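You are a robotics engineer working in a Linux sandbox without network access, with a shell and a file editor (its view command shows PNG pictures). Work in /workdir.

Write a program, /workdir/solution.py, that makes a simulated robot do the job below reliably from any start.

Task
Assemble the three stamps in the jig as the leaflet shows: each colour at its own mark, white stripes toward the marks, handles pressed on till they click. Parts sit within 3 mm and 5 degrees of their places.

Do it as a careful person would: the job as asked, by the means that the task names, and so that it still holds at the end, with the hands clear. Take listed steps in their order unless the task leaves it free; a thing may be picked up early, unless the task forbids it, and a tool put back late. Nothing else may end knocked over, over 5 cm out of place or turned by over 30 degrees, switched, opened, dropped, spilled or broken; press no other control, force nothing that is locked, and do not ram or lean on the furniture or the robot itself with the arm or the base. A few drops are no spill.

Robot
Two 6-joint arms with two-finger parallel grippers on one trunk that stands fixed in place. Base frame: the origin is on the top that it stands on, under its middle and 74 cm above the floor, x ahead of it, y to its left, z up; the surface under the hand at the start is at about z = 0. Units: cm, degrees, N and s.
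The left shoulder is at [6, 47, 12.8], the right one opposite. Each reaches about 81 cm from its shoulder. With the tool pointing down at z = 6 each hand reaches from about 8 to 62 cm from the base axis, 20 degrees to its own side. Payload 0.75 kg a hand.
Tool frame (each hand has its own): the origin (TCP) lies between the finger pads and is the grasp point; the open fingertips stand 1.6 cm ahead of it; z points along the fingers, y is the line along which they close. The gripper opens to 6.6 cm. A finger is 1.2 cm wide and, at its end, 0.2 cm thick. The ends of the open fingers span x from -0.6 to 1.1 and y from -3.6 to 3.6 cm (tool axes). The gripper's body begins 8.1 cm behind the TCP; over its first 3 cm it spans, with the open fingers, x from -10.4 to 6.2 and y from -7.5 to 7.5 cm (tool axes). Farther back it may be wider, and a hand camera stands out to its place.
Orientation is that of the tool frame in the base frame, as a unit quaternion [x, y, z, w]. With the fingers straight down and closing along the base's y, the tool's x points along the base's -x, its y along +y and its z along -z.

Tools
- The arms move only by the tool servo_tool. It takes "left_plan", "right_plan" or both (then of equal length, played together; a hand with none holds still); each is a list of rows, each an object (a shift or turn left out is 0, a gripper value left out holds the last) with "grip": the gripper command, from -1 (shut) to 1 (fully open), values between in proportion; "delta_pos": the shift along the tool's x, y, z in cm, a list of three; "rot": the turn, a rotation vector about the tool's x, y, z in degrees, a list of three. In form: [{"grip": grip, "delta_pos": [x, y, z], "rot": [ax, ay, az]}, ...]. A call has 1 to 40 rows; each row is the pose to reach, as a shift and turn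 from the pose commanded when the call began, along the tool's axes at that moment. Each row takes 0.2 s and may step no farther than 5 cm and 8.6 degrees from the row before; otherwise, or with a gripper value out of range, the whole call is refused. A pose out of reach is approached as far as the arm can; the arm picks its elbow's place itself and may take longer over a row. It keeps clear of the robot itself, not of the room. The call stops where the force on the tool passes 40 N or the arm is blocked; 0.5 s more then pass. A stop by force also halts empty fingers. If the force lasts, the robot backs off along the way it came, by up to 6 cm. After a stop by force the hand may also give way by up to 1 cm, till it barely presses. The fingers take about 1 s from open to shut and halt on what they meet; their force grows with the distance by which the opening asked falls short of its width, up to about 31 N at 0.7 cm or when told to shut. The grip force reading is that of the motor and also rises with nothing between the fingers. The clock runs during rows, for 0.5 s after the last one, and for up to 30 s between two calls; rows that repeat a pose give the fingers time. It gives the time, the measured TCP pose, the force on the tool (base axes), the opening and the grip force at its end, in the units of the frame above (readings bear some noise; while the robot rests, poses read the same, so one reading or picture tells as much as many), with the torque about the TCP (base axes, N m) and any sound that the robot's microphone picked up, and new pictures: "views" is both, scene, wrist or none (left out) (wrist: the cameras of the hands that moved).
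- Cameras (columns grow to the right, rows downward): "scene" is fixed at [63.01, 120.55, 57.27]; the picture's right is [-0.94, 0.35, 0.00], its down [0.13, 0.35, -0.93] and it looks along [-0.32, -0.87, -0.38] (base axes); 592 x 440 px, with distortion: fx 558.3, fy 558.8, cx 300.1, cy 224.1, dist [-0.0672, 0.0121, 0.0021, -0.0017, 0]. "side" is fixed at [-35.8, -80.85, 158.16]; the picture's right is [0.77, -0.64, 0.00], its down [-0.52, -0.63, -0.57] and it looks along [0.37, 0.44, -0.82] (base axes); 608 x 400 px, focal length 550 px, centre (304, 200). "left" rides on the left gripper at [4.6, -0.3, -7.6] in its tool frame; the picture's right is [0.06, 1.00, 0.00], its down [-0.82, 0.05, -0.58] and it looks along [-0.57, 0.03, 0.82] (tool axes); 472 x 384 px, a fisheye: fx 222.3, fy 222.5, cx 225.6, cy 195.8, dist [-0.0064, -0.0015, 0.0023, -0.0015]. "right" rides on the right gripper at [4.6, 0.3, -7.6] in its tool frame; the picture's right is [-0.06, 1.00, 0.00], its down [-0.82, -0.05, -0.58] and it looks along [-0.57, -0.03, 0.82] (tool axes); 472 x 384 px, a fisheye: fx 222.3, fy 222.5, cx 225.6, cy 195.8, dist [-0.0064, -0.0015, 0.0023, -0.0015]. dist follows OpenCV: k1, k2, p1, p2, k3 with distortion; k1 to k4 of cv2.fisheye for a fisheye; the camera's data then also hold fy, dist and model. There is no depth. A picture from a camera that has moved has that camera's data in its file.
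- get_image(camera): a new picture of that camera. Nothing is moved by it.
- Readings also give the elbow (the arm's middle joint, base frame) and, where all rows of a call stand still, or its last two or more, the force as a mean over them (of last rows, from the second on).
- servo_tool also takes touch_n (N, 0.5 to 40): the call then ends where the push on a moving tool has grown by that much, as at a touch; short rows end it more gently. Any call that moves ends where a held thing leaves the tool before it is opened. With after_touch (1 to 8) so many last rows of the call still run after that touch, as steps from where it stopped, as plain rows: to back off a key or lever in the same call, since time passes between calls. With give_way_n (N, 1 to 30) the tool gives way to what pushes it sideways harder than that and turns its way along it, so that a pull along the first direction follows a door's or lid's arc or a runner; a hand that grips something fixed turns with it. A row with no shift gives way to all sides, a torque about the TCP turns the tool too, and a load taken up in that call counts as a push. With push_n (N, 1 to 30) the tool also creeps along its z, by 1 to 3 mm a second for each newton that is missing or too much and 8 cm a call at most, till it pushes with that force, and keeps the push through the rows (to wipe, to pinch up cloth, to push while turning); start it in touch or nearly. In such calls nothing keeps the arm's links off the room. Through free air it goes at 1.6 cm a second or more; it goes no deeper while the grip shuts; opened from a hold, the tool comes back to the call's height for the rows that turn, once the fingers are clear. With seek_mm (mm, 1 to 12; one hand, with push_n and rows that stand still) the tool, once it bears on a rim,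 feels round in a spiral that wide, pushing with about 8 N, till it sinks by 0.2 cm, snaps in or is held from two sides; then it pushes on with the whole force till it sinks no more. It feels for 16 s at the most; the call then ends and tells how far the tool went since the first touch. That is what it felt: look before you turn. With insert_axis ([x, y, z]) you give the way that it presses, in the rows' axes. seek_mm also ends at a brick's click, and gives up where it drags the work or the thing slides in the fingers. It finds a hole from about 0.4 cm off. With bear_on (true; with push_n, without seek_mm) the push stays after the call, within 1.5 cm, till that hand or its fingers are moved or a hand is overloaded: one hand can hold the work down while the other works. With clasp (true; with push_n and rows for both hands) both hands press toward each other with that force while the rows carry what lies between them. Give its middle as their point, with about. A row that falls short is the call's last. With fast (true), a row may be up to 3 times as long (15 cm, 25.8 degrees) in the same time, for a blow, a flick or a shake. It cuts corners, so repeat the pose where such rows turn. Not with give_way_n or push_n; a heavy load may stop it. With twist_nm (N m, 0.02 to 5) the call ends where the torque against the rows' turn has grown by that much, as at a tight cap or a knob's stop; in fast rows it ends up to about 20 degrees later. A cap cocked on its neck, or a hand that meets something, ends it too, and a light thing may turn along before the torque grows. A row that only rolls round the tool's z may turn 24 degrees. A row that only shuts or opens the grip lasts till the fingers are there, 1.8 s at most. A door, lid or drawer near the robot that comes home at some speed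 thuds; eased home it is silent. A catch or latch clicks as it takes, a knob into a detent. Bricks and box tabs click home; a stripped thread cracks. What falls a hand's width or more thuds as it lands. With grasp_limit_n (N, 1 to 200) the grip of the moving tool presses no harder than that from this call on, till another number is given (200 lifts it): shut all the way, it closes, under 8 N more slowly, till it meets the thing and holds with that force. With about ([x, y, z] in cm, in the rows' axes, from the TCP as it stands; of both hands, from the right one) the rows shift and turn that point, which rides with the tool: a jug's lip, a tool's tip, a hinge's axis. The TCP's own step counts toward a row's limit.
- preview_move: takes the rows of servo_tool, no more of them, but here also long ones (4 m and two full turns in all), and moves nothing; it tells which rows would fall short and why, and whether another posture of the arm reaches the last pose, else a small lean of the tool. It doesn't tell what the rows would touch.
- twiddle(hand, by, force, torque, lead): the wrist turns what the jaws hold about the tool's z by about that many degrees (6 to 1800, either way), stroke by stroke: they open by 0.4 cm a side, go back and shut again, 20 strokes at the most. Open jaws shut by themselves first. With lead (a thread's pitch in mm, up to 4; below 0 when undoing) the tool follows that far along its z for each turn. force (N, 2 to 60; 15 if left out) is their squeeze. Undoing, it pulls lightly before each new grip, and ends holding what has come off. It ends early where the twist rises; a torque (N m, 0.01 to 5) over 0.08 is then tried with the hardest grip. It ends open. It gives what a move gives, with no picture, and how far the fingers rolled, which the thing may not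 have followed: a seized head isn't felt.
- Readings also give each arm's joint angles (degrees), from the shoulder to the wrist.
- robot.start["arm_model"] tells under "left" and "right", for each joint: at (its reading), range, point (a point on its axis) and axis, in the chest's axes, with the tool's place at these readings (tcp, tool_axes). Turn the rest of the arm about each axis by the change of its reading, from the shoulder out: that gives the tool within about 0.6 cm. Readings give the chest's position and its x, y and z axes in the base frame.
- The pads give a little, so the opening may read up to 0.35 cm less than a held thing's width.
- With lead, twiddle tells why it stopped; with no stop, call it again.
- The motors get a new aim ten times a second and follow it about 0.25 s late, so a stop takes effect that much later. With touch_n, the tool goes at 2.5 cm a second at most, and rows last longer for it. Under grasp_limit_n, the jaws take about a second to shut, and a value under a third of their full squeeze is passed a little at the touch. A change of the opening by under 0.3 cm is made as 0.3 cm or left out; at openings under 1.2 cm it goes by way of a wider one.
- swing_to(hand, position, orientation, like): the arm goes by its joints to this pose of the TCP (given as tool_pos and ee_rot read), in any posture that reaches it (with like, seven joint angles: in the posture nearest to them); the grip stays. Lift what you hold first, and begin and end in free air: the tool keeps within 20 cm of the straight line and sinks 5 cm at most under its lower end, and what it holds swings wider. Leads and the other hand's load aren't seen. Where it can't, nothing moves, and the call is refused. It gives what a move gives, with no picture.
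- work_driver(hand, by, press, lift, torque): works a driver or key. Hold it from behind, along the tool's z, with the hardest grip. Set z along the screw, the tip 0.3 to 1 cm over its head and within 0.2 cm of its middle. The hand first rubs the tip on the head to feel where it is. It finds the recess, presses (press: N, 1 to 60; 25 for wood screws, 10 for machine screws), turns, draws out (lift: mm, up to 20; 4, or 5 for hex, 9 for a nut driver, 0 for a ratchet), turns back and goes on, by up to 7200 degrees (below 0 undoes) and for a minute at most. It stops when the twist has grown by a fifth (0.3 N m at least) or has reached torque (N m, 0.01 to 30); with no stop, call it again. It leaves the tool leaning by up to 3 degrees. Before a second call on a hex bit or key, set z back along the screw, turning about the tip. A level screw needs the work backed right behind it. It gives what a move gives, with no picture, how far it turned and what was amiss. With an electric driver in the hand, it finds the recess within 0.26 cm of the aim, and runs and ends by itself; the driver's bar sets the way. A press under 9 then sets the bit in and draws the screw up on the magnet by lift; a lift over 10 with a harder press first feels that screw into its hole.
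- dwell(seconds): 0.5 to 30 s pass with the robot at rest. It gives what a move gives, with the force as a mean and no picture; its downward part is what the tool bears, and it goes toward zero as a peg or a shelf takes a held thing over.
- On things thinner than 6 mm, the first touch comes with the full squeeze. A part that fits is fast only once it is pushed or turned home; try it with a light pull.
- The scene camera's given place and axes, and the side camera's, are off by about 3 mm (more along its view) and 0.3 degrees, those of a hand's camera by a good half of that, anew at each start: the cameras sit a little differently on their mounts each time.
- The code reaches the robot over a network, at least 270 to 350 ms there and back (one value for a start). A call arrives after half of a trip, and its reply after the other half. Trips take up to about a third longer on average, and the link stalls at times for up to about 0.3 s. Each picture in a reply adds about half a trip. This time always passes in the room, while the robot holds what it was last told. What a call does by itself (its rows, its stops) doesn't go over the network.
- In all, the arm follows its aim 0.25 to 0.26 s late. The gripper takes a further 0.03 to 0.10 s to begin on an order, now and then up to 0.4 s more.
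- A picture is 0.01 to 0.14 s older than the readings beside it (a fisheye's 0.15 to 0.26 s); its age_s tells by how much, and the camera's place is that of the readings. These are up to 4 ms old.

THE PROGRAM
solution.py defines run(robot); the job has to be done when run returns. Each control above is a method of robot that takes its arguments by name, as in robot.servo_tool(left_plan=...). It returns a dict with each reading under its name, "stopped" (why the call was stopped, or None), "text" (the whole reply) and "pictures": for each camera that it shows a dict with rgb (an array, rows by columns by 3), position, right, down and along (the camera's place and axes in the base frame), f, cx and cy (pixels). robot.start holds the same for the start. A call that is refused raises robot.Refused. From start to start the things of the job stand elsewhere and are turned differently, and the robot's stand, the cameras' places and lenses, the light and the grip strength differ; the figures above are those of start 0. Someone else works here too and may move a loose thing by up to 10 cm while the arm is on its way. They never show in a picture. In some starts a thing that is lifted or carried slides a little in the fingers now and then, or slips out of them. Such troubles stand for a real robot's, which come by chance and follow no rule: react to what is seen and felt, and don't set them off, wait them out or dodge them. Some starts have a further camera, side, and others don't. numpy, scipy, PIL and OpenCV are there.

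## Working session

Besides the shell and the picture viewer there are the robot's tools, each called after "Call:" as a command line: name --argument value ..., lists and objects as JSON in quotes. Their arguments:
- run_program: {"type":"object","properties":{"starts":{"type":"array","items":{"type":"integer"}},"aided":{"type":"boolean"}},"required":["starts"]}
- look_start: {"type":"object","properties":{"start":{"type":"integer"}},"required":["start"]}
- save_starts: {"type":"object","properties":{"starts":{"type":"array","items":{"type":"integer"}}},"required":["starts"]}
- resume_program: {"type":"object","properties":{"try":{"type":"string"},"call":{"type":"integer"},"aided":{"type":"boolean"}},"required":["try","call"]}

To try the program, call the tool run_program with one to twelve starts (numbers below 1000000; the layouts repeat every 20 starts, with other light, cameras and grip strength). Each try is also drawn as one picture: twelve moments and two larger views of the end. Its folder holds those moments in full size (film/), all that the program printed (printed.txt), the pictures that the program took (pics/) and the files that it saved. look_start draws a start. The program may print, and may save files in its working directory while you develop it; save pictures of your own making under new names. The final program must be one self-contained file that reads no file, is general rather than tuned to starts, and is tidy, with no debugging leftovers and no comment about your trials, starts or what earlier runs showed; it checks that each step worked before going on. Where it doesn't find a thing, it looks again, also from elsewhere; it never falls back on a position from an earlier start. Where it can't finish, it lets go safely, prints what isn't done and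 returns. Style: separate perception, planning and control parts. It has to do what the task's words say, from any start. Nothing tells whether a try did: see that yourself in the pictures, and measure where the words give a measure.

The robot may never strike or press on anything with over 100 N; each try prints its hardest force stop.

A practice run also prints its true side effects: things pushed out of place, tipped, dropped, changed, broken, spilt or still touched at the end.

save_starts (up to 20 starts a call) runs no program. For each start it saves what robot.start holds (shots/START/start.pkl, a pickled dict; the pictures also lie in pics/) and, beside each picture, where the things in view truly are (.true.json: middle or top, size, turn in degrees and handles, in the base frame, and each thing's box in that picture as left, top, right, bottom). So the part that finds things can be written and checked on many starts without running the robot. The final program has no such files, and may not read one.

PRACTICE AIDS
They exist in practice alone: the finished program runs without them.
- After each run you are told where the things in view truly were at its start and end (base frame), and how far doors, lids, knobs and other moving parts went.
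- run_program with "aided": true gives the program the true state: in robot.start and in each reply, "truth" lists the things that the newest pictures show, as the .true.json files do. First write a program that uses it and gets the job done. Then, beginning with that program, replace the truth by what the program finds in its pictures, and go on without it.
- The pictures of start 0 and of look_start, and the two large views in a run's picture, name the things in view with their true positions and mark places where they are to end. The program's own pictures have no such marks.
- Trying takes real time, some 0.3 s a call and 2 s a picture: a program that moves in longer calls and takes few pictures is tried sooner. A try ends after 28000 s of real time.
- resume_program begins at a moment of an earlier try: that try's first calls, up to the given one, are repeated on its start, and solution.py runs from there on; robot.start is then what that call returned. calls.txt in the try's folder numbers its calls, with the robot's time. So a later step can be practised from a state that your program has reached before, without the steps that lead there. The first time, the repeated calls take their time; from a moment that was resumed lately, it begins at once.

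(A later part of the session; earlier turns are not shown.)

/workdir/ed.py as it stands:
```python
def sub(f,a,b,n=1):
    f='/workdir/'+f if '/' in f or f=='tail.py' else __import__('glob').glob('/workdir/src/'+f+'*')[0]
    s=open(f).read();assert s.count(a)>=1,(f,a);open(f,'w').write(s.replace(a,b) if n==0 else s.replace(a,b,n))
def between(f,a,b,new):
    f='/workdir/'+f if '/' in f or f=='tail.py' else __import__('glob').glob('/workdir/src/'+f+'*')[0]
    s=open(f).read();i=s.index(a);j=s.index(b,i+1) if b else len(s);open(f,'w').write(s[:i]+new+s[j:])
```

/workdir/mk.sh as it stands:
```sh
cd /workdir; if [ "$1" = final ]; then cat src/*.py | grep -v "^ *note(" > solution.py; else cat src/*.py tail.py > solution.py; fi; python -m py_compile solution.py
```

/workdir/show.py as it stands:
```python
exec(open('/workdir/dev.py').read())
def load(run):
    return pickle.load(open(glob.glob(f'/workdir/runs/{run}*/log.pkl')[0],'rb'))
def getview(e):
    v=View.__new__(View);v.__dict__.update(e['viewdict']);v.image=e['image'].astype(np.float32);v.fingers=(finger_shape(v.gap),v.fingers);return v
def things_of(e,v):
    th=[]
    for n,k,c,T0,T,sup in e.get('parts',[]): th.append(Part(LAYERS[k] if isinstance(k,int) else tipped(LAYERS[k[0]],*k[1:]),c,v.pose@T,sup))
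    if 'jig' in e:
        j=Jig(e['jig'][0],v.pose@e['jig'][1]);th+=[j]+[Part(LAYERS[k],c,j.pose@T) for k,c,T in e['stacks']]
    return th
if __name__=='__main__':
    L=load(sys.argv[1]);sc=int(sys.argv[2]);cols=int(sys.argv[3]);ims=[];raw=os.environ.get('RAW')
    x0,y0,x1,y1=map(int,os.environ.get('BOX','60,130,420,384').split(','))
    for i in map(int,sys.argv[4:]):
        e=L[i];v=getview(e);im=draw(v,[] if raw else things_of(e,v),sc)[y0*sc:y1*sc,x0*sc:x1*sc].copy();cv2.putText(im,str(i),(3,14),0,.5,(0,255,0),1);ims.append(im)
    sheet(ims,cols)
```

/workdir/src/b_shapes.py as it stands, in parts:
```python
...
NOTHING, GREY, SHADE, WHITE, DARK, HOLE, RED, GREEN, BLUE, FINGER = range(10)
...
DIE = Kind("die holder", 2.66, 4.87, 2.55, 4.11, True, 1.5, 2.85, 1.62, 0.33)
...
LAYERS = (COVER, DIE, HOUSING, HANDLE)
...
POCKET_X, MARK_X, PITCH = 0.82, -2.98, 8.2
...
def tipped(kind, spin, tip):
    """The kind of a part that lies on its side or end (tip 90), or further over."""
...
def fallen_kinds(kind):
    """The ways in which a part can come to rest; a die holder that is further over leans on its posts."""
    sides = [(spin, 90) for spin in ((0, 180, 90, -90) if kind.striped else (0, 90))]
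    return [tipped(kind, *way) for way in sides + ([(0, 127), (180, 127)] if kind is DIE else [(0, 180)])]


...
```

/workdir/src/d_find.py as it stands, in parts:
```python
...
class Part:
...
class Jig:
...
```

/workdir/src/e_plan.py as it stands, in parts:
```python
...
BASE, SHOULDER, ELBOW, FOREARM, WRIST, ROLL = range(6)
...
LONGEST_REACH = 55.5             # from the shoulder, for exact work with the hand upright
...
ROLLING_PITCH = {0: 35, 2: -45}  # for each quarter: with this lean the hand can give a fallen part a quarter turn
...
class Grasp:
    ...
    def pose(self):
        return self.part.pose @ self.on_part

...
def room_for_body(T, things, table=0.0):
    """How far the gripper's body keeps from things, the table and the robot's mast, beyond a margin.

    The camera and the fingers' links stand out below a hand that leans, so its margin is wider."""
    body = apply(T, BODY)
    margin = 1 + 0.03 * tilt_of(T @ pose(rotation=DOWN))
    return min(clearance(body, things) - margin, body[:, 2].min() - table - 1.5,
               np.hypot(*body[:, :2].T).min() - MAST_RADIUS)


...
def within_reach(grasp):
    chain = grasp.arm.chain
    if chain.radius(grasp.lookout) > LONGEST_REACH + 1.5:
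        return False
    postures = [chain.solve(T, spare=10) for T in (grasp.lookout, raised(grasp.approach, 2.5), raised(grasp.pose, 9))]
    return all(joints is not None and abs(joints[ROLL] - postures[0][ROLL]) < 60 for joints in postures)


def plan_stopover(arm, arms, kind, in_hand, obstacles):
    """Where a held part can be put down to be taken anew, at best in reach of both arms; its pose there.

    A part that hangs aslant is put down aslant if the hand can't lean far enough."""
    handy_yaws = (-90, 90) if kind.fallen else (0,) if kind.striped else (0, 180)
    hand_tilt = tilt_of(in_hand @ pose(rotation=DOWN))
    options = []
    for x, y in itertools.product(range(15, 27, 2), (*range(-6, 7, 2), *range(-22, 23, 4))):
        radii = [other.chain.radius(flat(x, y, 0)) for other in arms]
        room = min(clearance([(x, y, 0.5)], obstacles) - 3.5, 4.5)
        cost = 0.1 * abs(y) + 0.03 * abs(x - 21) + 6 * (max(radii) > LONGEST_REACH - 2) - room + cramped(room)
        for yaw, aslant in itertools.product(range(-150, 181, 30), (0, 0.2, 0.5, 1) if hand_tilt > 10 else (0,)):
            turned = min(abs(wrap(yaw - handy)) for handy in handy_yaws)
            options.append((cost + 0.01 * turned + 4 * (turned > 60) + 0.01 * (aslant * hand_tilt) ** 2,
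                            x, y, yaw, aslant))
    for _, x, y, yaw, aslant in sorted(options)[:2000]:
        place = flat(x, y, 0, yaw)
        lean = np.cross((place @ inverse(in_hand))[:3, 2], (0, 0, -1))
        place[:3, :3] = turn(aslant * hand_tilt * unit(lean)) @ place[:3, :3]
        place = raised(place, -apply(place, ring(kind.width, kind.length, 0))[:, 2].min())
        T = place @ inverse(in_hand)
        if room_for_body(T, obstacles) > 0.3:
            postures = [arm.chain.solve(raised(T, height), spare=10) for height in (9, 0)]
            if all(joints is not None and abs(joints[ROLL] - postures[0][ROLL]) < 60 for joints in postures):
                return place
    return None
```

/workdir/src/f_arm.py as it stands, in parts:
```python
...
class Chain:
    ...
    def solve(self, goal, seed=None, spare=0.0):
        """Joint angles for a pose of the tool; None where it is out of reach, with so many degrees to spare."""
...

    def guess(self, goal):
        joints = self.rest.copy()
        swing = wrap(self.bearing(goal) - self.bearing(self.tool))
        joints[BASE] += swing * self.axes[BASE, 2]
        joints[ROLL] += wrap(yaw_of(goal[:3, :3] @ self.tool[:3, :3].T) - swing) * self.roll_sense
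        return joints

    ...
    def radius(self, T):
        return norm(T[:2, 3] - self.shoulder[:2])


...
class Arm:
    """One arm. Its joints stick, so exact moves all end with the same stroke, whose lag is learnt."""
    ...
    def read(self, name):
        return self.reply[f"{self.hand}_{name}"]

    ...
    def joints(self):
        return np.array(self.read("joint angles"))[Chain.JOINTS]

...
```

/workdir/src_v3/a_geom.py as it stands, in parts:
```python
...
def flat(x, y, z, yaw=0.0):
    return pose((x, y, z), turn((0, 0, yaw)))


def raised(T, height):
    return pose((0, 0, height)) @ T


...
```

```bash
cd /workdir && cat t_roll.py; cat t_fal2.py; cat ro.py; cat st.py; ls runs | tail -30
```

```text
exec(open('/workdir/dev.py').read())
class R: pass
r=R();r.start=pickle.load(open('shots/0/start.pkl','rb'));arms=[Arm(r,'left'),Arm(r,'right')]
rng=np.random.default_rng(int(sys.argv[1]))
for n in range(int(sys.argv[2])):
    jig=Jig((RED,GREEN,BLUE),flat(34,rng.choice([-8,-3,2,7]),0));k=LAYERS[n%4];fk=fallen_kinds(k);f=fk[rng.integers(len(fk))];col=RED if k.striped else WHITE if k is COVER else DARK
    built=[Part(q,RED,jig.pose@flat(POCKET_X,y,q.seat)) for q in LAYERS[:n%4+1] for y in(-PITCH,0,PITCH)]
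    while True:
        p=Part(f,col,flat(rng.uniform(11,45),rng.uniform(-35,35),0,rng.uniform(-180,180)))
        if clearance(apply(p.pose,ring(f.width,f.length,.5)),[jig])>0 and not covers(jig,p.middle): break
    txt='%s %d/%d (%.0f %.0f y%.0f)'%(k.name[:3],f.spin,f.tip,*p.pose[:2,3],yaw_of(p.pose));t0=time.time()
    for _ in range(6):
        if not p.kind.fallen: break
        g=next(plan_grasps(p,jig.pose,arms,jig,[jig]+built,[]),None)
        if g is None: txt+=' NOGRASP';break
        h=Hold(g.arm,p,inverse(g.on_part),None)
        if g.direct: h=h.rolled()
        pl=plan_stopover(g.arm,arms,h.part.kind,h.in_hand,[jig]+built)
        if pl is None: txt+=' NOPLACE';break
        txt+=' | %s q%d p%d c%.1f -> (%.0f %.0f y%.0f t%.0f)'%(g.arm.hand[0],g.quarter,g.pitch,g.cost,*pl[:2,3],yaw_of(pl),tilt_of(pl))
        p=Part(h.part.kind,col,flat(*pl[:2,3],0,yaw_of(pl)))
    print(txt,'OK' if not p.kind.fallen else 'FAIL','%.1fs'%(time.time()-t0))
exec(open('/workdir/show.py').read().split("if __name__")[0])
import multiprocessing as mp
def work(a):
    run,i=a;L=load(run);e=L[i];v=getview(e);tp=true_parts(e['truth'] or [])
    jt=[t for x in L for t in x['truth'] or [] if 'jig' in t['name']][0]
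    jig=Jig((GREEN,BLUE,RED),flat(*jt['centre'][:2],0));out=[];t0=time.process_time()
    built=[t for t in tp if covers(jig,t.middle)]
    if built and MODE=='f' and 0: return []
    parts=find_parts(v,[jig]);done=set()
    for t in sorted(tp,key=lambda t:v.slant(t.middle))[:2 if MODE=='a' else 12]:
        if v.slant(t.middle)>33 or not v.shows(apply(t.pose,ring(4,6,1))).all() or norm(t.middle-v.tool[:3,3])<5 or covers(jig,t.middle): continue
        if MODE=='f' and t.tilt<40: continue
        r=[p for p in with_fallen(v,parts,t,jig,[]) if not (built and covers(jig,p.middle))]
        m=[p for p in r if norm(p.middle[:2]-t.middle[:2])<3];u=[p for p in parts if norm(p.middle[:2]-t.middle[:2])<3]
        ghosts=[(p.name,p.middle,p.support) for p in r if p.kind.fallen and not any(norm(p.middle[:2]-q.middle[:2])<3 and q.tilt>40 and q.kind is p.kind.upright for q in tp)]
        out.append((run,(i,round(e["reading"][2,3])),t.name,t.tilt,round(v.slant(t.middle)),[(p.name,p.kind.spin,p.kind.tip,round(p.support,2),round(yaw_of(p.pose)),round(tilt_of(p.pose))) for p in m],[round(p.support,2) for p in u],ghosts))
    return out
MODE=sys.argv[1];jobs=[]
for run in sys.argv[2:]:
    L=load(run);jobs+=[(run,i) for i,e in enumerate(L) if i>1 and e['reading'][2,3]>11 and 'parts' not in e and 'jig' not in e and e['truth']]
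jobs=jobs[::int(os.environ.get('EVERY',1))]
with mp.Pool(os.cpu_count()) as P: R=sum(P.map(work,jobs,1),[])
for r in R:
    if r[3]>=40 or r[7] or any(m[2] for m in r[5]): print(*r)
print(len(R),'cases',sum(r[3]<40 for r in R),'upright')
import sys,re,glob
for run in sys.argv[1:]:
    print('==',run);last=None;rep=0;out=[]
    for l in open(glob.glob(f'runs/{run}*/notes.txt')[0]):
        w=l.split()
        if len(w)<3: continue
        if w[2]=='take' and 'fallen' in l: t='T:'+re.search(r'fallen (\w+)',l)[1][:3]+' '+re.search(r'((left|right) \d \w+)',l)[1].replace('left ','L').replace('right ','R')[:4]
        elif w[2]=='take': t='t'
        elif w[2]=='TROUBLE': t='\n  '+' '.join(w[:2]+w[3:-3])[:70]+' |'
        elif w[2]=='TRUTH':
            m=[x for x in re.findall(r'\] -?[\d.]+ (\d+)\]',l) if int(x)>40]
            if not m or m[0]==last: continue
            last=m[0];t=f'<{w[1]}:{m[0]}>'
        elif w[2]=='sunk': t='IN';last=None
        else: continue
        out.append(t)
    print(' '.join(out))
import glob,re,sys,numpy as np
np.set_printoptions(precision=2,suppress=True,linewidth=200)
D={}
def vec(l,i=0): return np.array(re.findall(r'\[([-\d. ]+)\]',l)[i].split(),float)
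for f in sorted(sum([glob.glob(f'/workdir/runs/{a}*/notes.txt') for a in sys.argv[1:]],[])):
    kind=None;last=None;n=dict(take=0,sunk=0,stroke=0,staged=0);ev=[]
    for l in open(f):
        w=l.split()
        if len(w)<3: continue
        if w[2]=='take':
            kind=[k for k in('cover','die','housing','handle') if k in l][0];last=None;n['take']+=1;first=True
            n['staged']+='False' in l;side=re.search(r'(left|right) [13] ',l)
        if w[2]=='misfit': n['stroke']+=1
        if w[2]=='sunk': n['sunk']+=1;D.setdefault((kind,'sunk'),[]).append(np.r_[float(w[3]),vec(l)[:2]])
        if w[2] in('in','seat'): D.setdefault((kind,w[2]),[]).append(np.r_[vec(l),float(w[-1]) if w[2]=='seat' else vec(l,-1)[2]])
        if w[2:4]==['at','grasp']: D.setdefault((kind,'grasp'),[]).append(np.r_[vec(l),float(w[-1])])
        if w[2]=='held':
            v=vec(l)
            if last is None and not side: D.setdefault((kind,'held'),[]).append(np.r_[v[:5],float(w[-1])])
            if last is not None and (np.abs(v-last)[:3].max()>.15 or abs(v[4]-last[4])>3 and not side): ev.append(f'{w[0]} slid {kind} {(v-last)[:5]}')
            last=v
        if w[2] in('TROUBLE','Traceback') or 'thud' in l: ev.append(l.strip()[:110])
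    print(f.split('/')[-2],n,*['\n    '+e for e in ev[:8]])
if len(sys.argv)>1 and not __import__('os').environ.get('Q'):
  for k in sorted(D,key=lambda k:k[::-1]):
    a=np.array(D[k]);print(k,len(a),'med',np.median(a,0),'sd',a.std(0),*(['min %.2f'%a[:,-1].min()] if k[1] in('seat','held','grasp') else []))
024_start213
024_start214
024_start215
024_start216
024_start217
024_start218
024_start219
025_start230
025_start231
025_start232
025_start233
025_start234
025_start235
025_start236
025_start237
025_start238
025_start239
025_start253
025_start254
026_start200
026_start203
026_start205
026_start208
027_start200
027_start203
027_start205
027_start208
028_start201
028_start204
028_start206
```

```bash
cd /workdir && python - <<'E'
from ed import *
sub('e','margin = 1 + 0.03 * tilt_of','margin = 1 + 0.02 * tilt_of')
sub('e','0.03 * abs(x - 21)','0.03 * abs(x - handy_x)')
sub('e','''    handy_yaws = (-90, 90) if kind.fallen else (0,) if kind.striped else (0, 180)
''','''    handy_yaws = (-90, 90) if kind.fallen else (0,) if kind.striped else (0, 180)
    handy_x = 18 if kind.fallen else 21
''')
sub('b','''    return [tipped(kind, *way) for way in sides + ([(0, 127), (180, 127)] if kind is DIE else [(0, 180)])]''',
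'''    further = [(spin, 127) for spin, _ in sides] if kind is DIE else [(0, 180)]
    return [tipped(kind, *way) for way in sides + further]''')
E
cat dev.py; sh mk.sh; for s in 1 2; do python t_roll.py $s 24 > /tmp/r$s.txt & done; wait; cat /tmp/r1.txt; grep -c OK /tmp/r2.txt; grep -v OK /tmp/r2.txt
```

```text
import glob,pickle,time,sys,os
for _f in sorted(glob.glob('/workdir/src/*.py')): exec(compile(open(_f).read(),_f,'exec'))
def note(*a): pass
np.set_printoptions(precision=2,suppress=True,linewidth=200)
def toolpose(r,h): return pose(r[h+'_tool_pos'],Rotation.from_quat(r[h+'_ee_rot']).as_matrix())
def mkview(r,h=None):
    h=h or r['hand'];return View(r['pictures'][h],toolpose(r,h),inverse(toolpose(r,h))@camera_pose(r['pictures'][h]),r[h+'_finger_gap'])
def draw(view,things,sc=3,size=None,reach=2,others=(),label=False):
    im=cv2.resize(view.image.astype(np.uint8)[:,:,::-1],None,fx=sc,fy=sc,interpolation=cv2.INTER_CUBIC)
    C=inverse(view.pose);txt=[]
    for th in things:
      T=C@th.pose
      p=probe_edges(view,th.shape,T,[view.fingers]+[(o.shape,C@o.pose) for o in list(things)+list(others) if o is not th],2,7.)
      if len(p.points):
        f,c=find_edges(view,p,reach)
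        for px,a,ff,cc,sp in zip(p.pixels,p.across,f,c,p.span):
          t=a[::-1]*(1,-1)*sp*.3;q=lambda u:tuple(np.round(((u+.5)*sc-.5)*16).astype(int))
          cv2.line(im,q(px-t),q(px+t),(0,255,255) if cc>.3 and abs(ff)<1 else (255,0,255),1,cv2.LINE_AA,4)
      if label and hasattr(th,'kind'): txt.append((view.project(T[:3,3])*sc,'%s %.2f'%(th.kind.name[:3],th.support)))
    if size:
        c=(view.project(apply(C@things[0].pose,[[0,0,1.]]))[0]*sc).astype(int);w,h=size[0]*sc//2,size[1]*sc//2
        im=cv2.copyMakeBorder(im,h,h,w,w,cv2.BORDER_CONSTANT);c=np.clip(c,0,[472*sc-1,384*sc-1]);im=im[c[1]:c[1]+2*h,c[0]:c[0]+2*w]
    im=im[::-1,::-1].copy()
    for p,t in txt: cv2.putText(im,t,(int(im.shape[1]-p[0]),int(im.shape[0]-p[1])),0,.4,(255,0,0),1)
    return im
def sheet(ims,cols,out='/workdir/v/a.png'):
    ims=list(ims)
    while len(ims)%cols: ims.append(ims[0]*0)
    cv2.imwrite(out,np.vstack([np.hstack(ims[i:i+cols]) for i in range(0,len(ims),cols)]))
def true_parts(things):
    out=[]
    for t in things:
        n=t['name'];k=COVER if 'dust' in n else DIE if 'die h' in n else HOUSING if 'housing' in n else HANDLE if 'stamp handle' in n else None
        if k is None: continue
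        c=WHITE if k is COVER else DARK if k is HOUSING else {v:k for k,v in COLOURS.items()}[n.split()[0]]
        p=Part(k,c,flat(*t['centre'][:2],t['centre'][2]-k.top/2,t['yaw']+90));p.tilt=t['tilt'];out.append(p)
    return out
dus 90/90 (43 -25 y162) | r q0 p0 c3.4 -> (17 0 y90 t0) | l q2 p0 c3.5 -> (17 0 y90 t0) | l q2 p0 c3.5 -> (17 0 y90 t0) | l q2 p0 c3.5 -> (17 0 y90 t0) | l q2 p0 c3.5 -> (17 0 y90 t0) | l q2 p0 c3.5 -> (17 0 y90 t0) FAIL 0.9s
die 90/90 (25 23 y-33) | l q0 p35 c0.3 -> (21 0 y0 t0) OK 0.1s
hou 90/90 (12 18 y14) | l q0 p35 c0.3 -> (21 0 y0 t11) OK 0.4s
han 180/90 (38 -14 y-17) | r q2 p-45 c0.5 -> (19 0 y-60 t9) OK 0.4s
dus 0/90 (25 -21 y-86) | r q0 p35 c0.3 -> (19 0 y180 t11) OK 0.2s
die 90/127 (21 -1 y173) | r q0 p0 c3.5 -> (17 0 y90 t0) | l q2 p0 c3.5 -> (17 0 y90 t0) | l q2 p0 c3.5 -> (17 0 y90 t0) | l q2 p0 c3.5 -> (17 0 y90 t0) | l q2 p0 c3.5 -> (17 0 y90 t0) | l q2 p0 c3.5 -> (17 0 y90 t0) FAIL 1.5s
hou 0/180 (16 33 y6) | l q2 p-45 c0.2 -> (17 0 y-90 t9) | l q0 p0 c3.5 -> (17 0 y-90 t0) | l q0 p0 c3.5 -> (17 0 y-90 t0) | l q0 p0 c3.5 -> (17 0 y-90 t0) | l q0 p0 c3.5 -> (17 0 y-90 t0) | l q0 p0 c3.5 -> (17 0 y-90 t0) FAIL 1.8s
han 0/90 (32 19 y41) | l q2 p-45 c0.4 -> (21 0 y-60 t9) OK 0.4s
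dus 0/180 (12 2 y-15) | l q2 p-45 c0.5 -> (17 0 y-90 t9) | l q0 p0 c3.5 -> (17 0 y-90 t0) | l q0 p0 c3.5 -> (17 0 y-90 t0) | l q0 p0 c3.5 -> (17 0 y-90 t0) | l q0 p0 c3.5 -> (17 0 y-90 t0) | l q0 p0 c3.5 -> (17 0 y-90 t0) FAIL 1.0s
die 0/90 (33 25 y33) | l q2 p-45 c0.4 -> (21 0 y-60 t9) OK 0.2s
hou 0/90 (40 1 y4) | l q2 p0 c4.4 -> (17 0 y90 t0) | l q2 p0 c3.5 -> (17 0 y90 t0) | l q2 p0 c3.5 -> (17 0 y90 t0) | l q2 p0 c3.5 -> (17 0 y90 t0) | l q2 p0 c3.5 -> (17 0 y90 t0) | l q2 p0 c3.5 -> (17 0 y90 t0) FAIL 1.8s
han -90/90 (16 22 y66) | l q0 p35 c0.3 -> (21 -4 y-60 t11) OK 1.9s
dus 0/180 (18 21 y-111) | l q2 p-45 c0.3 -> (17 0 y-90 t9) | l q0 p0 c3.5 -> (17 0 y-90 t0) | l q0 p0 c3.5 -> (17 0 y-90 t0) | l q0 p0 c3.5 -> (17 0 y-90 t0) | l q0 p0 c3.5 -> (17 0 y-90 t0) | l q0 p0 c3.5 -> (17 0 y-90 t0) FAIL 1.0s
die 0/90 (40 25 y136) | l q2 p0 c3.4 -> (17 0 y90 t0) | l q2 p0 c3.5 -> (17 0 y90 t0) | l q2 p0 c3.5 -> (17 0 y90 t0) | l q2 p0 c3.5 -> (17 0 y90 t0) | l q2 p0 c3.5 -> (17 0 y90 t0) | l q2 p0 c3.5 -> (17 0 y90 t0) FAIL 1.3s
hou 90/90 (20 -35 y52) | r q0 p35 c0.2 -> (21 0 y180 t11) OK 0.4s
han -90/90 (33 21 y167) | l q0 p35 c0.4 -> (21 -4 y-60 t11) OK 1.8s
dus 0/90 (27 28 y-28) | l q0 p0 c3.3 -> (17 0 y-90 t0) | l q0 p0 c3.5 -> (17 0 y-90 t0) | l q0 p0 c3.5 -> (17 0 y-90 t0) | l q0 p0 c3.5 -> (17 0 y-90 t0) | l q0 p0 c3.5 -> (17 0 y-90 t0) | l q0 p0 c3.5 -> (17 0 y-90 t0) FAIL 1.0s
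die 0/127 (12 12 y151) | l q0 p35 c0.3 -> (17 0 y-90 t0) | l q0 p0 c3.5 -> (17 0 y-90 t0) | l q0 p0 c3.5 -> (17 0 y-90 t0) | l q0 p0 c3.5 -> (17 0 y-90 t0) | l q0 p0 c3.5 -> (17 0 y-90 t0) | l q0 p0 c3.5 -> (17 0 y-90 t0) FAIL 1.3s
hou 0/180 (37 -20 y119) | r q2 p0 c3.4 -> (17 0 y-90 t0) | l q0 p0 c3.5 -> (17 0 y-90 t0) | l q0 p0 c3.5 -> (17 0 y-90 t0) | l q0 p0 c3.5 -> (17 0 y-90 t0) | l q0 p0 c3.5 -> (17 0 y-90 t0) | l q0 p0 c3.5 -> (17 0 y-90 t0) FAIL 1.7s
han 0/90 (39 -23 y-45) | r q2 p-45 c0.8 -> (21 0 y60 t9) OK 0.4s
dus 0/90 (35 -22 y-37) | r q2 p-45 c0.4 -> (21 0 y60 t9) OK 0.2s
die 0/90 (20 -6 y-142) | r q0 p35 c0.4 -> (21 0 y60 t0) OK 0.2s
hou 90/90 (24 16 y55) | l q0 p35 c0.4 -> (21 0 y0 t11) OK 0.4s
han 90/90 (40 9 y112) | l q0 p35 c0.5 -> (21 0 y0 t0) OK 0.2s
10
die 0/127 (36 -22 y-160) | r q0 p35 c0.4 -> (17 0 y90 t0) | l q2 p0 c3.5 -> (17 0 y90 t0) | l q2 p0 c3.5 -> (17 0 y90 t0) | l q2 p0 c3.5 -> (17 0 y90 t0) | l q2 p0 c3.5 -> (17 0 y90 t0) | l q2 p0 c3.5 -> (17 0 y90 t0) FAIL 1.4s
hou 0/90 (26 12 y-28) | l q2 p0 c3.4 -> (17 0 y90 t0) | l q2 p0 c3.5 -> (17 0 y90 t0) | l q2 p0 c3.5 -> (17 0 y90 t0) | l q2 p0 c3.5 -> (17 0 y90 t0) | l q2 p0 c3.5 -> (17 0 y90 t0) | l q2 p0 c3.5 -> (17 0 y90 t0) FAIL 1.8s
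han -90/90 (44 13 y-39) | l q0 p0 c3.5 -> (17 0 y-90 t0) | l q0 p0 c3.5 -> (17 0 y-90 t0) | l q0 p0 c3.5 -> (17 0 y-90 t0) | l q0 p0 c3.5 -> (17 0 y-90 t0) | l q0 p0 c3.5 -> (17 0 y-90 t0) | l q0 p0 c3.5 -> (17 0 y-90 t0) FAIL 2.0s
die 90/127 (22 30 y-10) | l q2 p-45 c0.2 -> (17 0 y90 t0) | l q2 p0 c3.5 -> (17 0 y90 t0) | l q2 p0 c3.5 -> (17 0 y90 t0) | l q2 p0 c3.5 -> (17 0 y90 t0) | l q2 p0 c3.5 -> (17 0 y90 t0) | l q2 p0 c3.5 -> (17 0 y90 t0) FAIL 1.3s
hou 0/180 (15 -28 y-107) | r q2 p0 c3.2 -> (17 0 y-90 t0) | l q0 p0 c3.5 -> (17 0 y-90 t0) | l q0 p0 c3.5 -> (17 0 y-90 t0) | l q0 p0 c3.5 -> (17 0 y-90 t0) | l q0 p0 c3.5 -> (17 0 y-90 t0) | l q0 p0 c3.5 -> (17 0 y-90 t0) FAIL 1.6s
han 0/180 (34 24 y52) | l q2 p-45 c0.4 -> (17 0 y-90 t9) | l q0 p0 c3.5 -> (17 0 y-90 t0) | l q0 p0 c3.5 -> (17 0 y-90 t0) | l q0 p0 c3.5 -> (17 0 y-90 t0) | l q0 p0 c3.5 -> (17 0 y-90 t0) | l q0 p0 c3.5 -> (17 0 y-90 t0) FAIL 2.2s
die 90/127 (28 13 y-58) | l q0 p0 c3.4 -> (17 0 y-90 t0) | l q0 p0 c3.5 -> (17 0 y-90 t0) | l q0 p0 c3.5 -> (17 0 y-90 t0) | l q0 p0 c3.5 -> (17 0 y-90 t0) | l q0 p0 c3.5 -> (17 0 y-90 t0) | l q0 p0 c3.5 -> (17 0 y-90 t0) FAIL 1.3s
han 0/90 (26 -1 y43) | r q2 p0 c4.0 -> (17 0 y-90 t0) | l q0 p0 c3.5 -> (17 0 y-90 t0) | l q0 p0 c3.5 -> (17 0 y-90 t0) | l q0 p0 c3.5 -> (17 0 y-90 t0) | l q0 p0 c3.5 -> (17 0 y-90 t0) | l q0 p0 c3.5 -> (17 0 y-90 t0) FAIL 2.3s
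dus 90/90 (43 18 y27) | l q2 p0 c3.5 -> (17 0 y90 t0) | l q2 p0 c3.5 -> (17 0 y90 t0) | l q2 p0 c3.5 -> (17 0 y90 t0) | l q2 p0 c3.5 -> (17 0 y90 t0) | l q2 p0 c3.5 -> (17 0 y90 t0) | l q2 p0 c3.5 -> (17 0 y90 t0) FAIL 1.0s
die 0/127 (28 33 y-98) | l q2 p-45 c2.8 -> (17 0 y90 t0) | l q2 p0 c3.5 -> (17 0 y90 t0) | l q2 p0 c3.5 -> (17 0 y90 t0) | l q2 p0 c3.5 -> (17 0 y90 t0) | l q2 p0 c3.5 -> (17 0 y90 t0) | l q2 p0 c3.5 -> (17 0 y90 t0) FAIL 1.2s
hou 0/180 (30 -32 y-73) | r q0 p35 c0.5 -> (17 0 y90 t0) | l q2 p0 c3.5 -> (17 0 y90 t0) | l q2 p0 c3.5 -> (17 0 y90 t0) | l q2 p0 c3.5 -> (17 0 y90 t0) | l q2 p0 c3.5 -> (17 0 y90 t0) | l q2 p0 c3.5 -> (17 0 y90 t0) FAIL 1.6s
han 0/180 (38 -34 y-73) | r q2 p-45 c0.3 -> (17 0 y90 t9) | l q2 p0 c3.5 -> (17 0 y90 t0) | l q2 p0 c3.5 -> (17 0 y90 t0) | l q2 p0 c3.5 -> (17 0 y90 t0) | l q2 p0 c3.5 -> (17 0 y90 t0) | l q2 p0 c3.5 -> (17 0 y90 t0) FAIL 2.2s
dus 0/90 (39 -27 y-159) | r q2 p0 c3.4 -> (17 0 y-90 t0) | l q0 p0 c3.5 -> (17 0 y-90 t0) | l q0 p0 c3.5 -> (17 0 y-90 t0) | l q0 p0 c3.5 -> (17 0 y-90 t0) | l q0 p0 c3.5 -> (17 0 y-90 t0) | l q0 p0 c3.5 -> (17 0 y-90 t0) FAIL 1.0s
die -90/127 (26 -13 y-162) | r q0 p35 c0.4 -> (17 0 y90 t0) | l q2 p0 c3.5 -> (17 0 y90 t0) | l q2 p0 c3.5 -> (17 0 y90 t0) | l q2 p0 c3.5 -> (17 0 y90 t0) | l q2 p0 c3.5 -> (17 0 y90 t0) | l q2 p0 c3.5 -> (17 0 y90 t0) FAIL 1.3s
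```

```bash
cd /workdir && cat > t_dbg.py <<'E'
exec(open('/workdir/dev.py').read())
class R: pass
r=R();r.start=pickle.load(open('shots/0/start.pkl','rb'));arms=[Arm(r,'left'),Arm(r,'right')]
jig=Jig((RED,GREEN,BLUE),flat(34,-3,0));k=DIE;f=tipped(DIE,0,90)
built=[Part(q,RED,jig.pose@flat(POCKET_X,y,q.seat)) for q in LAYERS[:3] for y in(-PITCH,0,PITCH)]
for x in (17,19,21,23,25):
  for yaw in(-90,-60,-30,0,30,60,90,120,150,180,-150,-120):
    p=Part(f,RED,flat(x,0,0,yaw));o=[]
    for arm in arms:
      for q in(0,2):
        g=Grasp(arm,p,q,0,ROLLING_PITCH[q],1.5,True)
        if within_reach(g): o.append('%s%d %.1f'%(arm.hand[0],q,room_for_body(g.pose,[jig]+built)))
    print(x,yaw,*o,end=' | ')
  print()
E
python t_dbg.py
```

```text
17 -90 | 17 -60 r0 -0.1 | 17 -30 r0 -1.7 r2 -0.1 | 17 0 l0 -0.9 l2 1.2 r0 -0.9 r2 1.2 | 17 30 l0 -0.9 l2 -0.1 | 17 60 l0 -0.1 | 17 90 | 17 120 l0 1.3 | 17 150 l0 -4.9 l2 -4.7 r0 -4.9 r2 -4.7 | 17 180 l0 -4.2 l2 -4.1 r0 -4.2 r2 -4.1 | 17 -150 l0 -4.9 l2 -4.7 r0 -4.9 r2 -4.7 | 17 -120 r0 1.3 | 
19 -90 r0 1.5 | 19 -60 r0 -1.2 r2 0.1 | 19 -30 r0 -2.2 r2 -0.5 | 19 0 l0 -1.9 l2 -0.1 r0 -1.9 r2 -0.1 | 19 30 l0 -2.2 l2 -1.0 | 19 60 l0 -0.9 l2 -0.1 | 19 90 l0 1.5 | 19 120 | 19 150 l0 -4.0 l2 -3.9 r0 -4.0 r2 -3.9 | 19 180 l0 -4.3 l2 -2.5 r0 -4.3 r2 -2.5 | 19 -150 l0 -4.0 l2 -3.9 r0 -4.0 r2 -3.9 | 19 -120 | 
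21 -90 r0 0.3 | 21 -60 r0 -2.0 r2 -1.7 | 21 -30 r0 -2.6 r2 -1.5 | 21 0 l0 -2.9 l2 -1.3 r0 -2.9 r2 -1.3 | 21 30 l0 -2.7 l2 -2.6 | 21 60 l0 -1.8 l2 -1.7 | 21 90 l0 1.5 | 21 120 | 21 150 l0 -3.0 r0 -3.0 r2 -2.2 | 21 180 l0 -2.9 l2 -0.6 r0 -2.9 r2 -0.6 | 21 -150 l0 -3.0 l2 -2.2 r0 -3.0 | 21 -120 | 
23 -90 r0 -0.1 | 23 -60 r0 -2.6 r2 -2.0 | 23 -30 r0 -1.9 r2 -2.6 | 23 0 l0 -1.8 l2 -2.6 r0 -1.8 r2 -2.6 | 23 30 l0 -2.1 l2 -2.2 | 23 60 l0 -1.8 l2 -2.6 | 23 90 l0 1.5 | 23 120 | 23 150 l0 -1.7 r0 -1.7 r2 -0.3 | 23 180 l0 -1.1 l2 1.4 r0 -1.1 r2 1.4 | 23 -150 l0 -1.7 l2 -0.3 r0 -1.7 | 23 -120 | 
25 -90 r0 -1.1 | 25 -60 r0 -2.2 r2 -1.5 | 25 -30 r0 -3.1 r2 -2.6 | 25 0 l0 -1.2 r0 -1.2 | 25 30 l0 -1.8 l2 -2.6 | 25 60 l0 -1.5 l2 -2.6 | 25 90 l0 0.7 | 25 120 l2 2.5 | 25 150 l0 0.0 r0 0.0 r2 1.7 | 25 180 l0 0.9 l2 2.5 r0 0.9 r2 2.5 | 25 -150 l0 0.0 l2 1.7 r0 0.0 | 25 -120 r2 2.5 | 
```

```bash
cd /workdir && python - <<'E'
from ed import *
sub('e','0.03 * abs(x - handy_x)','0.03 * abs(x - 21)')
sub('e','''    handy_x = 18 if kind.fallen else 21
''','')
sub('e','''def plan_stopover(''','''def can_be_rolled(part, arms, obstacles):
    grasps = [Grasp(arm, part, quarter, 0, pitch, 1.5) for arm in arms for quarter, pitch in ROLLING_PITCH.items()]
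    return any(room_for_body(grasp.pose, obstacles) > 1 and within_reach(grasp) for grasp in grasps)


def plan_stopover(''')
sub('e','''        if room_for_body(T, obstacles) > 0.3:
            postures = [arm.chain.solve(raised(T, height), spare=10) for height in (9, 0)]
            if all(joints is not None and abs(joints[ROLL] - postures[0][ROLL]) < 60 for joints in postures):
                return place
''','''        if room_for_body(T, obstacles) > 0.3 and arm.chain.reaches([raised(T, 9), T]):
            if not kind.fallen or can_be_rolled(Part(kind, NOTHING, flat(x, y, 0, yaw)), arms, obstacles):
                return place
''')
sub('e','''    if chain.radius(grasp.lookout) > LONGEST_REACH + 1.5:
        return False
    postures = [chain.solve(T, spare=10) for T in (grasp.lookout, raised(grasp.approach, 2.5), raised(grasp.pose, 9))]
    return all(joints is not None and abs(joints[ROLL] - postures[0][ROLL]) < 60 for joints in postures)
''','''    return (chain.radius(grasp.lookout) <= LONGEST_REACH + 1.5
            and chain.reaches([grasp.lookout, raised(grasp.approach, 2.5), raised(grasp.pose, 9)]))
''')
sub('f','''    def guess(self, goal):''','''    def reaches(self, poses):
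        """Whether the arm reaches some poses with ease, and without rolling the hand far between them."""
        postures = [self.solve(T, spare=10) for T in poses]
        return all(joints is not None and abs(joints[ROLL] - postures[0][ROLL]) < 60 for joints in postures)

    def guess(self, goal):''')
E
sh mk.sh; nproc; for s in 1 2 3; do OMP_NUM_THREADS=1 python t_roll.py $s 24 > /tmp/r$s.txt & done; wait; cat /tmp/r1.txt; grep -c OK /tmp/r2.txt /tmp/r3.txt; grep -v OK /tmp/r[23].txt
```

```text
2
dus 90/90 (43 -25 y162) | r q0 p0 c3.4 -> (21 0 y-90 t0) | r q0 p35 c0.5 -> (21 0 y180 t11) OK 0.4s
die 90/90 (25 23 y-33) | l q0 p35 c0.3 -> (21 0 y0 t0) OK 0.1s
hou 90/90 (12 18 y14) | l q0 p35 c0.3 -> (21 0 y0 t11) OK 0.5s
han 180/90 (38 -14 y-17) | r q2 p-45 c0.5 -> (19 0 y-60 t9) OK 0.5s
dus 0/90 (25 -21 y-86) | r q0 p35 c0.3 -> (19 0 y180 t11) OK 0.2s
die 90/127 (21 -1 y173) | r q0 p0 c3.5 -> (21 0 y-90 t0) | r q0 p35 c0.5 -> (21 0 y-90 t0) | r q0 p35 c0.6 -> (21 4 y60 t11) OK 3.1s
hou 0/180 (16 33 y6) | l q2 p-45 c0.2 -> (21 0 y-90 t9) | r q0 p35 c0.5 -> (17 0 y180 t11) OK 1.1s
han 0/90 (32 19 y41) | l q2 p-45 c0.4 -> (21 0 y-60 t9) OK 0.4s
dus 0/180 (12 2 y-15) | l q2 p-45 c0.5 -> (21 0 y-90 t9) | r q0 p35 c0.5 -> (19 0 y180 t11) OK 0.7s
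die 0/90 (33 25 y33) | l q2 p-45 c0.4 -> (21 0 y-60 t9) OK 0.3s
hou 0/90 (40 1 y4) | l q2 p0 c4.4 -> (21 0 y-90 t0) | r q0 p35 c0.5 -> (17 0 y180 t11) OK 1.2s
han -90/90 (16 22 y66) | l q0 p35 c0.3 -> (21 -4 y-60 t11) OK 2.5s
dus 0/180 (18 21 y-111) | l q2 p-45 c0.3 -> (21 0 y-90 t9) | r q0 p35 c0.5 -> (19 0 y180 t11) OK 0.5s
die 0/90 (40 25 y136) | l q2 p0 c3.4 -> (21 0 y90 t0) | l q0 p35 c0.5 -> (21 0 y-60 t0) OK 0.4s
hou 90/90 (20 -35 y52) | r q0 p35 c0.2 -> (21 0 y180 t11) OK 0.5s
han -90/90 (33 21 y167) | l q0 p35 c0.4 -> (21 -4 y-60 t11) OK 2.2s
dus 0/90 (27 28 y-28) | l q0 p0 c3.3 -> (21 0 y-90 t0) | r q0 p35 c0.5 -> (19 0 y180 t11) OK 0.4s
die 0/127 (12 12 y151) | l q0 p35 c0.3 -> (21 0 y-90 t0) | r q0 p35 c0.5 -> (21 0 y60 t0) OK 0.5s
hou 0/180 (37 -20 y119) | r q2 p0 c3.4 -> (21 0 y-90 t0) | r q0 p35 c0.7 -> (19 0 y90 t0) | l q0 p35 c0.5 -> (17 0 y180 t11) OK 1.4s
han 0/90 (39 -23 y-45) | r q2 p-45 c0.8 -> (21 0 y60 t9) OK 0.5s
dus 0/90 (35 -22 y-37) | r q2 p-45 c0.4 -> (21 0 y60 t9) OK 0.3s
die 0/90 (20 -6 y-142) | r q0 p35 c0.4 -> (21 0 y60 t0) OK 0.5s
hou 90/90 (24 16 y55) | l q0 p35 c0.4 -> (21 0 y0 t11) OK 0.5s
han 90/90 (40 9 y112) | l q0 p35 c0.5 -> (21 0 y0 t0) OK 0.3s
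/tmp/r2.txt:24
/tmp/r3.txt:24
```

```bash
cd /workdir && time OMP_NUM_THREADS=1 timeout 560 python t_fal2.py f 028_start206 | cut -c1-220 | tail -40
```

```text
028_start206 (14, 15) dust cover 90 10 [('fallen dust cover', 0, 90, np.float64(0.86), 92, 4)] [] []
028_start206 (69, 16) red die holder 90 11 [('red fallen die holder', -90, 90, np.float64(0.91), 95, 1)] [] []
028_start206 (155, 16) red die holder 127 11 [('red fallen die holder', -90, 127, np.float64(0.7), 93, 0)] [] []
028_start206 (156, 16) red die holder 127 31 [] [] []
028_start206 (157, 16) red die holder 127 27 [] [] []
028_start206 (158, 16) red die holder 127 24 [('red die holder', 0, 0, np.float64(0.41), 173, 13)] [np.float64(0.41)] []
6 cases 0 upright
real	0m20.490s
user	0m38.348s
sys	0m1.318s
```

```bash
cd /workdir && cat src/*.py tail.py exp5.py > solution.py && python -m py_compile solution.py
```

```text
(no output)
```

Call:
run_program --starts '[204,206,202,207]' --aided true

```text
start 204: the program ran to its end; ended at 1874 s after 773 calls; force stops 0; side effects: none; picture: runs/029_start204/film.png
truly, at the start (base frame, cm): dust cover middle [20.0, 24.7, 1.4], turned -14.0 degrees; red die holder middle [39.6, 27.8, 2.7], turned -177.0 degrees; stamp housing middle [22.2, -28.1, 1.5], turned 165.0 degrees; dust cover middle [28.4, 14.2, 1.4], turned 157.0 degrees; blue die holder middle [49.1, 30.4, 2.7], turned -119.0 degrees; stamp housing middle [34.6, -22.3, 1.5], turned -144.0 degrees; dust cover middle [29.3, 23.2, 1.4], turned 130.0 degrees; green die holder middle [23.9, 34.0, 2.7], turned 25.0 degrees; stamp housing middle [41.6, -31.0, 1.5], turned 149.0 degrees; red stamp handle middle [50.6, -40.3, 1.6], turned -104.0 degrees; blue stamp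 handle middle [28.6, -37.4, 1.7], turned -25.0 degrees; green stamp handle middle [43.6, -43.3, 1.7], turned 82.0 degrees; stamp jig middle [34.0, -3.0, 1.0], turned -90.0 degrees; cover board middle [34.8, 24.7, 0.3], turned -90.0 degrees; stamp leaflet middle [61.0, -3.0, 13.3], turned -90.0 degrees; handle board middle [35.0, -33.5, 0.3], turned -90.0 degrees
truly, at the end (base frame, cm): dust cover middle [20.6, -4.1, 1.7], turned 177.0 degrees; red die holder middle [34.8, 5.2, 3.8], turned -90.0 degrees; stamp housing middle [34.7, 5.3, 3.8], turned -90.0 degrees; dust cover middle [14.5, 4.0, 0.8], turned 33.0 degrees; blue die holder middle [49.1, 30.4, 2.7], turned -119.0 degrees; stamp housing middle [23.2, -14.5, 0.9], turned 92.0 degrees; dust cover middle [34.7, 5.3, 2.2], turned -90.0 degrees; green die holder middle [23.9, 34.0, 2.7], turned 25.0 degrees; stamp housing middle [15.3, -22.3, 0.9], turned 91.0 degrees; red stamp handle middle [34.8, 5.2, 5.9], turned -89.0 degrees; blue stamp handle middle [28.6, -37.4, 1.7], turned -25.0 degrees; green stamp handle middle [43.6, -43.3, 1.7], turned 82.0 degrees; handle board middle [35.0, -33.5, 0.3], turned -90.0 degrees; cover board middle [34.8, 24.6, 0.3], turned -90.0 degrees; printed yellow t-shirt middle [32.1, 51.3, 3.2], its own corners (two of the hem, then the upper outer ends) [[32.5, 43.4, 0.1], [31.7, 50.6, 0.1], [41.9, 56.2, 0.1], [24.4, 45.8, 0.1]], the middle of its top edge [34.3, 59.7, 0.5], 20% lying open; stamp jig middle [34.0, -3.0, 1.0], turned -90.0 degrees
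The green stamp is not done, it lacks: dust cover, die holder, housing, handle. The blue stamp is not done, it lacks: dust cover, die holder, housing, handle. The red stamp is done. 8 troubles
calls 773 pics 155 cpu 196

start 206: the program ran to its end; ended at 3025 s after 1271 calls; force stops 0; side effects: none; picture: runs/029_start206/film.png
truly, at the start (base frame, cm): dust cover middle [22.0, 38.0, 1.4], turned 175.0 degrees; red die holder middle [31.3, 14.2, 2.5], turned 80.0 degrees; stamp housing middle [21.7, -27.2, 1.5], turned 7.0 degrees; dust cover middle [33.0, 28.7, 1.4], turned -170.0 degrees; blue die holder middle [41.4, 22.2, 2.7], turned 78.0 degrees; stamp housing middle [34.7, -20.8, 1.4], turned 143.0 degrees; dust cover middle [46.1, 16.2, 1.4], turned 176.0 degrees; green die holder middle [8.7, 18.5, 2.1], turned 141.0 degrees; stamp housing middle [39.5, -30.4, 1.5], turned -115.0 degrees; red stamp handle middle [50.0, -32.1, 1.6], turned -41.0 degrees; blue stamp handle middle [22.1, -36.3, 1.7], turned 109.0 degrees; green stamp handle middle [41.8, -39.3, 1.7], turned -172.0 degrees; stamp jig middle [34.0, -3.0, 1.0], turned -90.0 degrees; stamp leaflet middle [61.0, -3.0, 13.3], turned -90.0 degrees; cover board middle [35.0, 27.5, 0.3], turned -90.0 degrees; handle board middle [34.2, -34.2, 0.3], turned -89.0 degrees
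truly, at the end (base frame, cm): dust cover middle [34.7, -3.1, 2.2], turned -90.0 degrees; red die holder middle [34.7, 5.1, 3.8], turned -90.0 degrees; stamp housing middle [34.6, -3.1, 3.8], turned 89.0 degrees; dust cover middle [34.7, -11.3, 2.2], turned 90.0 degrees; blue die holder middle [34.7, -3.1, 3.7], turned -90.0 degrees; stamp housing middle [34.7, -11.3, 3.8], turned 90.0 degrees; dust cover middle [34.8, 5.1, 2.2], turned 90.0 degrees; green die holder middle [34.8, -11.3, 3.7], turned -90.0 degrees; stamp housing middle [21.1, 0.2, 1.7], turned -1.0 degrees; red stamp handle middle [50.0, -32.2, 1.6], turned -41.0 degrees; blue stamp handle middle [34.7, -3.1, 5.8], turned -90.0 degrees; green stamp handle middle [34.8, -11.3, 5.8], turned -90.0 degrees; cover board middle [35.0, 27.5, 0.3], turned -90.0 degrees; handle board middle [34.2, -34.2, 0.3], turned -89.0 degrees; printed yellow t-shirt middle [32.1, 51.3, 3.2], its own corners (two of the hem, then the upper outer ends) [[32.5, 43.4, 0.1], [31.7, 50.6, 0.1], [41.9, 56.2, 0.1], [24.4, 45.8, 0.1]], the middle of its top edge [34.3, 59.7, 0.5], 20% lying open; stamp jig middle [34.0, -3.0, 1.0], turned -90.0 degrees
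The green stamp is done. The blue stamp is done. The red stamp is not done, it lacks: housing, handle. 12 troubles
calls 1271 pics 258 cpu 276

start 202: the program ran to its end; ended at 2873 s after 1206 calls; force stops 1, the hardest at 46 N; side effects: none; picture: runs/029_start202/film.png
truly, at the start (base frame, cm): dust cover middle [24.3, 25.7, 1.4], turned -91.0 degrees; red die holder middle [35.4, 34.1, 2.7], turned -144.0 degrees; stamp housing middle [20.5, -23.8, 1.5], turned 46.0 degrees; dust cover middle [30.6, 25.7, 1.4], turned 139.0 degrees; blue die holder middle [47.0, 38.3, 2.7], turned 164.0 degrees; stamp housing middle [45.8, -16.8, 1.5], turned 59.0 degrees; dust cover middle [41.5, 20.0, 1.4], turned 6.0 degrees; green die holder middle [16.5, 23.0, 2.4], turned 13.0 degrees; stamp housing middle [31.1, -33.5, 1.5], turned -103.0 degrees; red stamp handle middle [41.2, -36.9, 1.7], turned -169.0 degrees; blue stamp handle middle [23.5, -31.6, 1.7], turned 0.0 degrees; green stamp handle middle [28.5, -20.9, 1.7], turned 75.0 degrees; stamp jig middle [34.0, 2.0, 1.0], turned -90.0 degrees; cover board middle [33.9, 31.1, 0.3], turned -91.0 degrees; handle board middle [35.0, -28.5, 0.3], turned -90.0 degrees; stamp leaflet middle [61.1, -9.0, 13.3], turned -90.0 degrees
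truly, at the end (base frame, cm): dust cover middle [34.7, 10.2, 2.2], turned -90.0 degrees; red die holder middle [34.7, 10.2, 3.8], turned -90.0 degrees; stamp housing middle [20.2, 0.9, 0.9], turned 3.0 degrees; dust cover middle [34.7, -6.3, 2.2], turned -90.0 degrees; blue die holder middle [34.7, 2.1, 3.7], turned -90.0 degrees; stamp housing middle [34.7, 2.1, 3.8], turned -90.0 degrees; dust cover middle [34.7, 2.1, 2.2], turned -90.0 degrees; green die holder middle [34.7, -6.3, 3.7], turned -90.0 degrees; stamp housing middle [34.7, -6.3, 3.8], turned 90.0 degrees; red stamp handle middle [41.2, -36.9, 1.7], turned -169.0 degrees; blue stamp handle middle [34.7, 2.1, 5.8], turned -90.0 degrees; green stamp handle middle [34.7, -6.3, 5.8], turned -90.0 degrees; cover board middle [33.9, 31.1, 0.3], turned -91.0 degrees; handle board middle [35.0, -28.5, 0.3], turned -90.0 degrees; printed yellow t-shirt middle [32.1, 56.3, 3.2], its own corners (two of the hem, then the upper outer ends) [[32.5, 48.4, 0.1], [31.7, 55.6, 0.1], [41.9, 61.2, 0.1], [24.4, 50.8, 0.1]], the middle of its top edge [34.3, 64.7, 0.5], 20% lying open; stamp jig middle [34.0, 2.0, 1.0], turned -90.0 degrees
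The green stamp is done. The blue stamp is done. The red stamp is not done, it lacks: housing, handle. 10 troubles
calls 1206 pics 259 cpu 271

start 207: the program ran to its end; ended at 494 s after 235 calls; force stops 0; side effects: none; picture: runs/029_start207/film.png
truly, at the start (base frame, cm): dust cover middle [19.5, 22.2, 1.4], turned 7.0 degrees; red die holder middle [31.2, 26.8, 2.7], turned -168.0 degrees; stamp housing middle [26.2, -22.8, 1.5], turned 114.0 degrees; dust cover middle [37.4, 14.8, 1.4], turned -173.0 degrees; blue die holder middle [41.9, 29.0, 2.7], turned 59.0 degrees; stamp housing middle [33.3, -33.7, 1.5], turned 177.0 degrees; dust cover middle [30.6, 20.3, 1.4], turned -97.0 degrees; green die holder middle [20.1, 17.1, 2.7], turned 176.0 degrees; stamp housing middle [46.0, -29.1, 1.5], turned 25.0 degrees; red stamp handle middle [42.8, -36.6, 1.7], turned -90.0 degrees; blue stamp handle middle [25.4, -42.1, 1.7], turned -154.0 degrees; green stamp handle middle [40.3, -44.5, 1.6], turned -55.0 degrees; stamp jig middle [34.0, -3.0, 1.0], turned -90.0 degrees; cover board middle [33.8, 26.8, 0.3], turned -91.0 degrees; stamp leaflet middle [60.6, -2.5, 13.3], turned -89.0 degrees; handle board middle [33.9, -31.6, 0.3], turned -90.0 degrees
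truly, at the end (base frame, cm): dust cover middle [19.5, 22.2, 1.4], turned 7.0 degrees; red die holder middle [31.2, 26.8, 2.7], turned -168.0 degrees; stamp housing middle [26.2, -22.8, 1.5], turned 114.0 degrees; dust cover middle [37.4, 14.8, 1.4], turned -173.0 degrees; blue die holder middle [41.9, 29.0, 2.7], turned 59.0 degrees; stamp housing middle [33.3, -33.7, 1.5], turned 177.0 degrees; dust cover middle [30.6, 20.3, 1.4], turned -97.0 degrees; green die holder middle [20.1, 17.1, 2.7], turned 176.0 degrees; stamp housing middle [46.0, -29.1, 1.5], turned 25.0 degrees; red stamp handle middle [42.8, -36.6, 1.7], turned -90.0 degrees; blue stamp handle middle [25.4, -42.1, 1.7], turned -154.0 degrees; green stamp handle middle [40.3, -44.5, 1.6], turned -55.0 degrees; handle board middle [33.9, -31.6, 0.3], turned -90.0 degrees; cover board middle [33.8, 26.8, 0.3], turned -91.0 degrees; printed yellow t-shirt middle [32.1, 51.3, 3.2], its own corners (two of the hem, then the upper outer ends) [[32.5, 43.4, 0.1], [31.7, 50.6, 0.1], [41.9, 56.2, 0.1], [24.4, 45.8, 0.1]], the middle of its top edge [34.3, 59.7, 0.5], 20% lying open; stamp jig middle [34.0, -3.0, 1.0], turned -90.0 degrees
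The green stamp is not done, it lacks: dust cover, die holder, housing, handle. The blue stamp is not done, it lacks: dust cover, die holder, housing, handle. The red stamp is not done, it lacks: dust cover, die holder, housing, handle. 20 troubles
calls 235 pics 31 cpu 68
```

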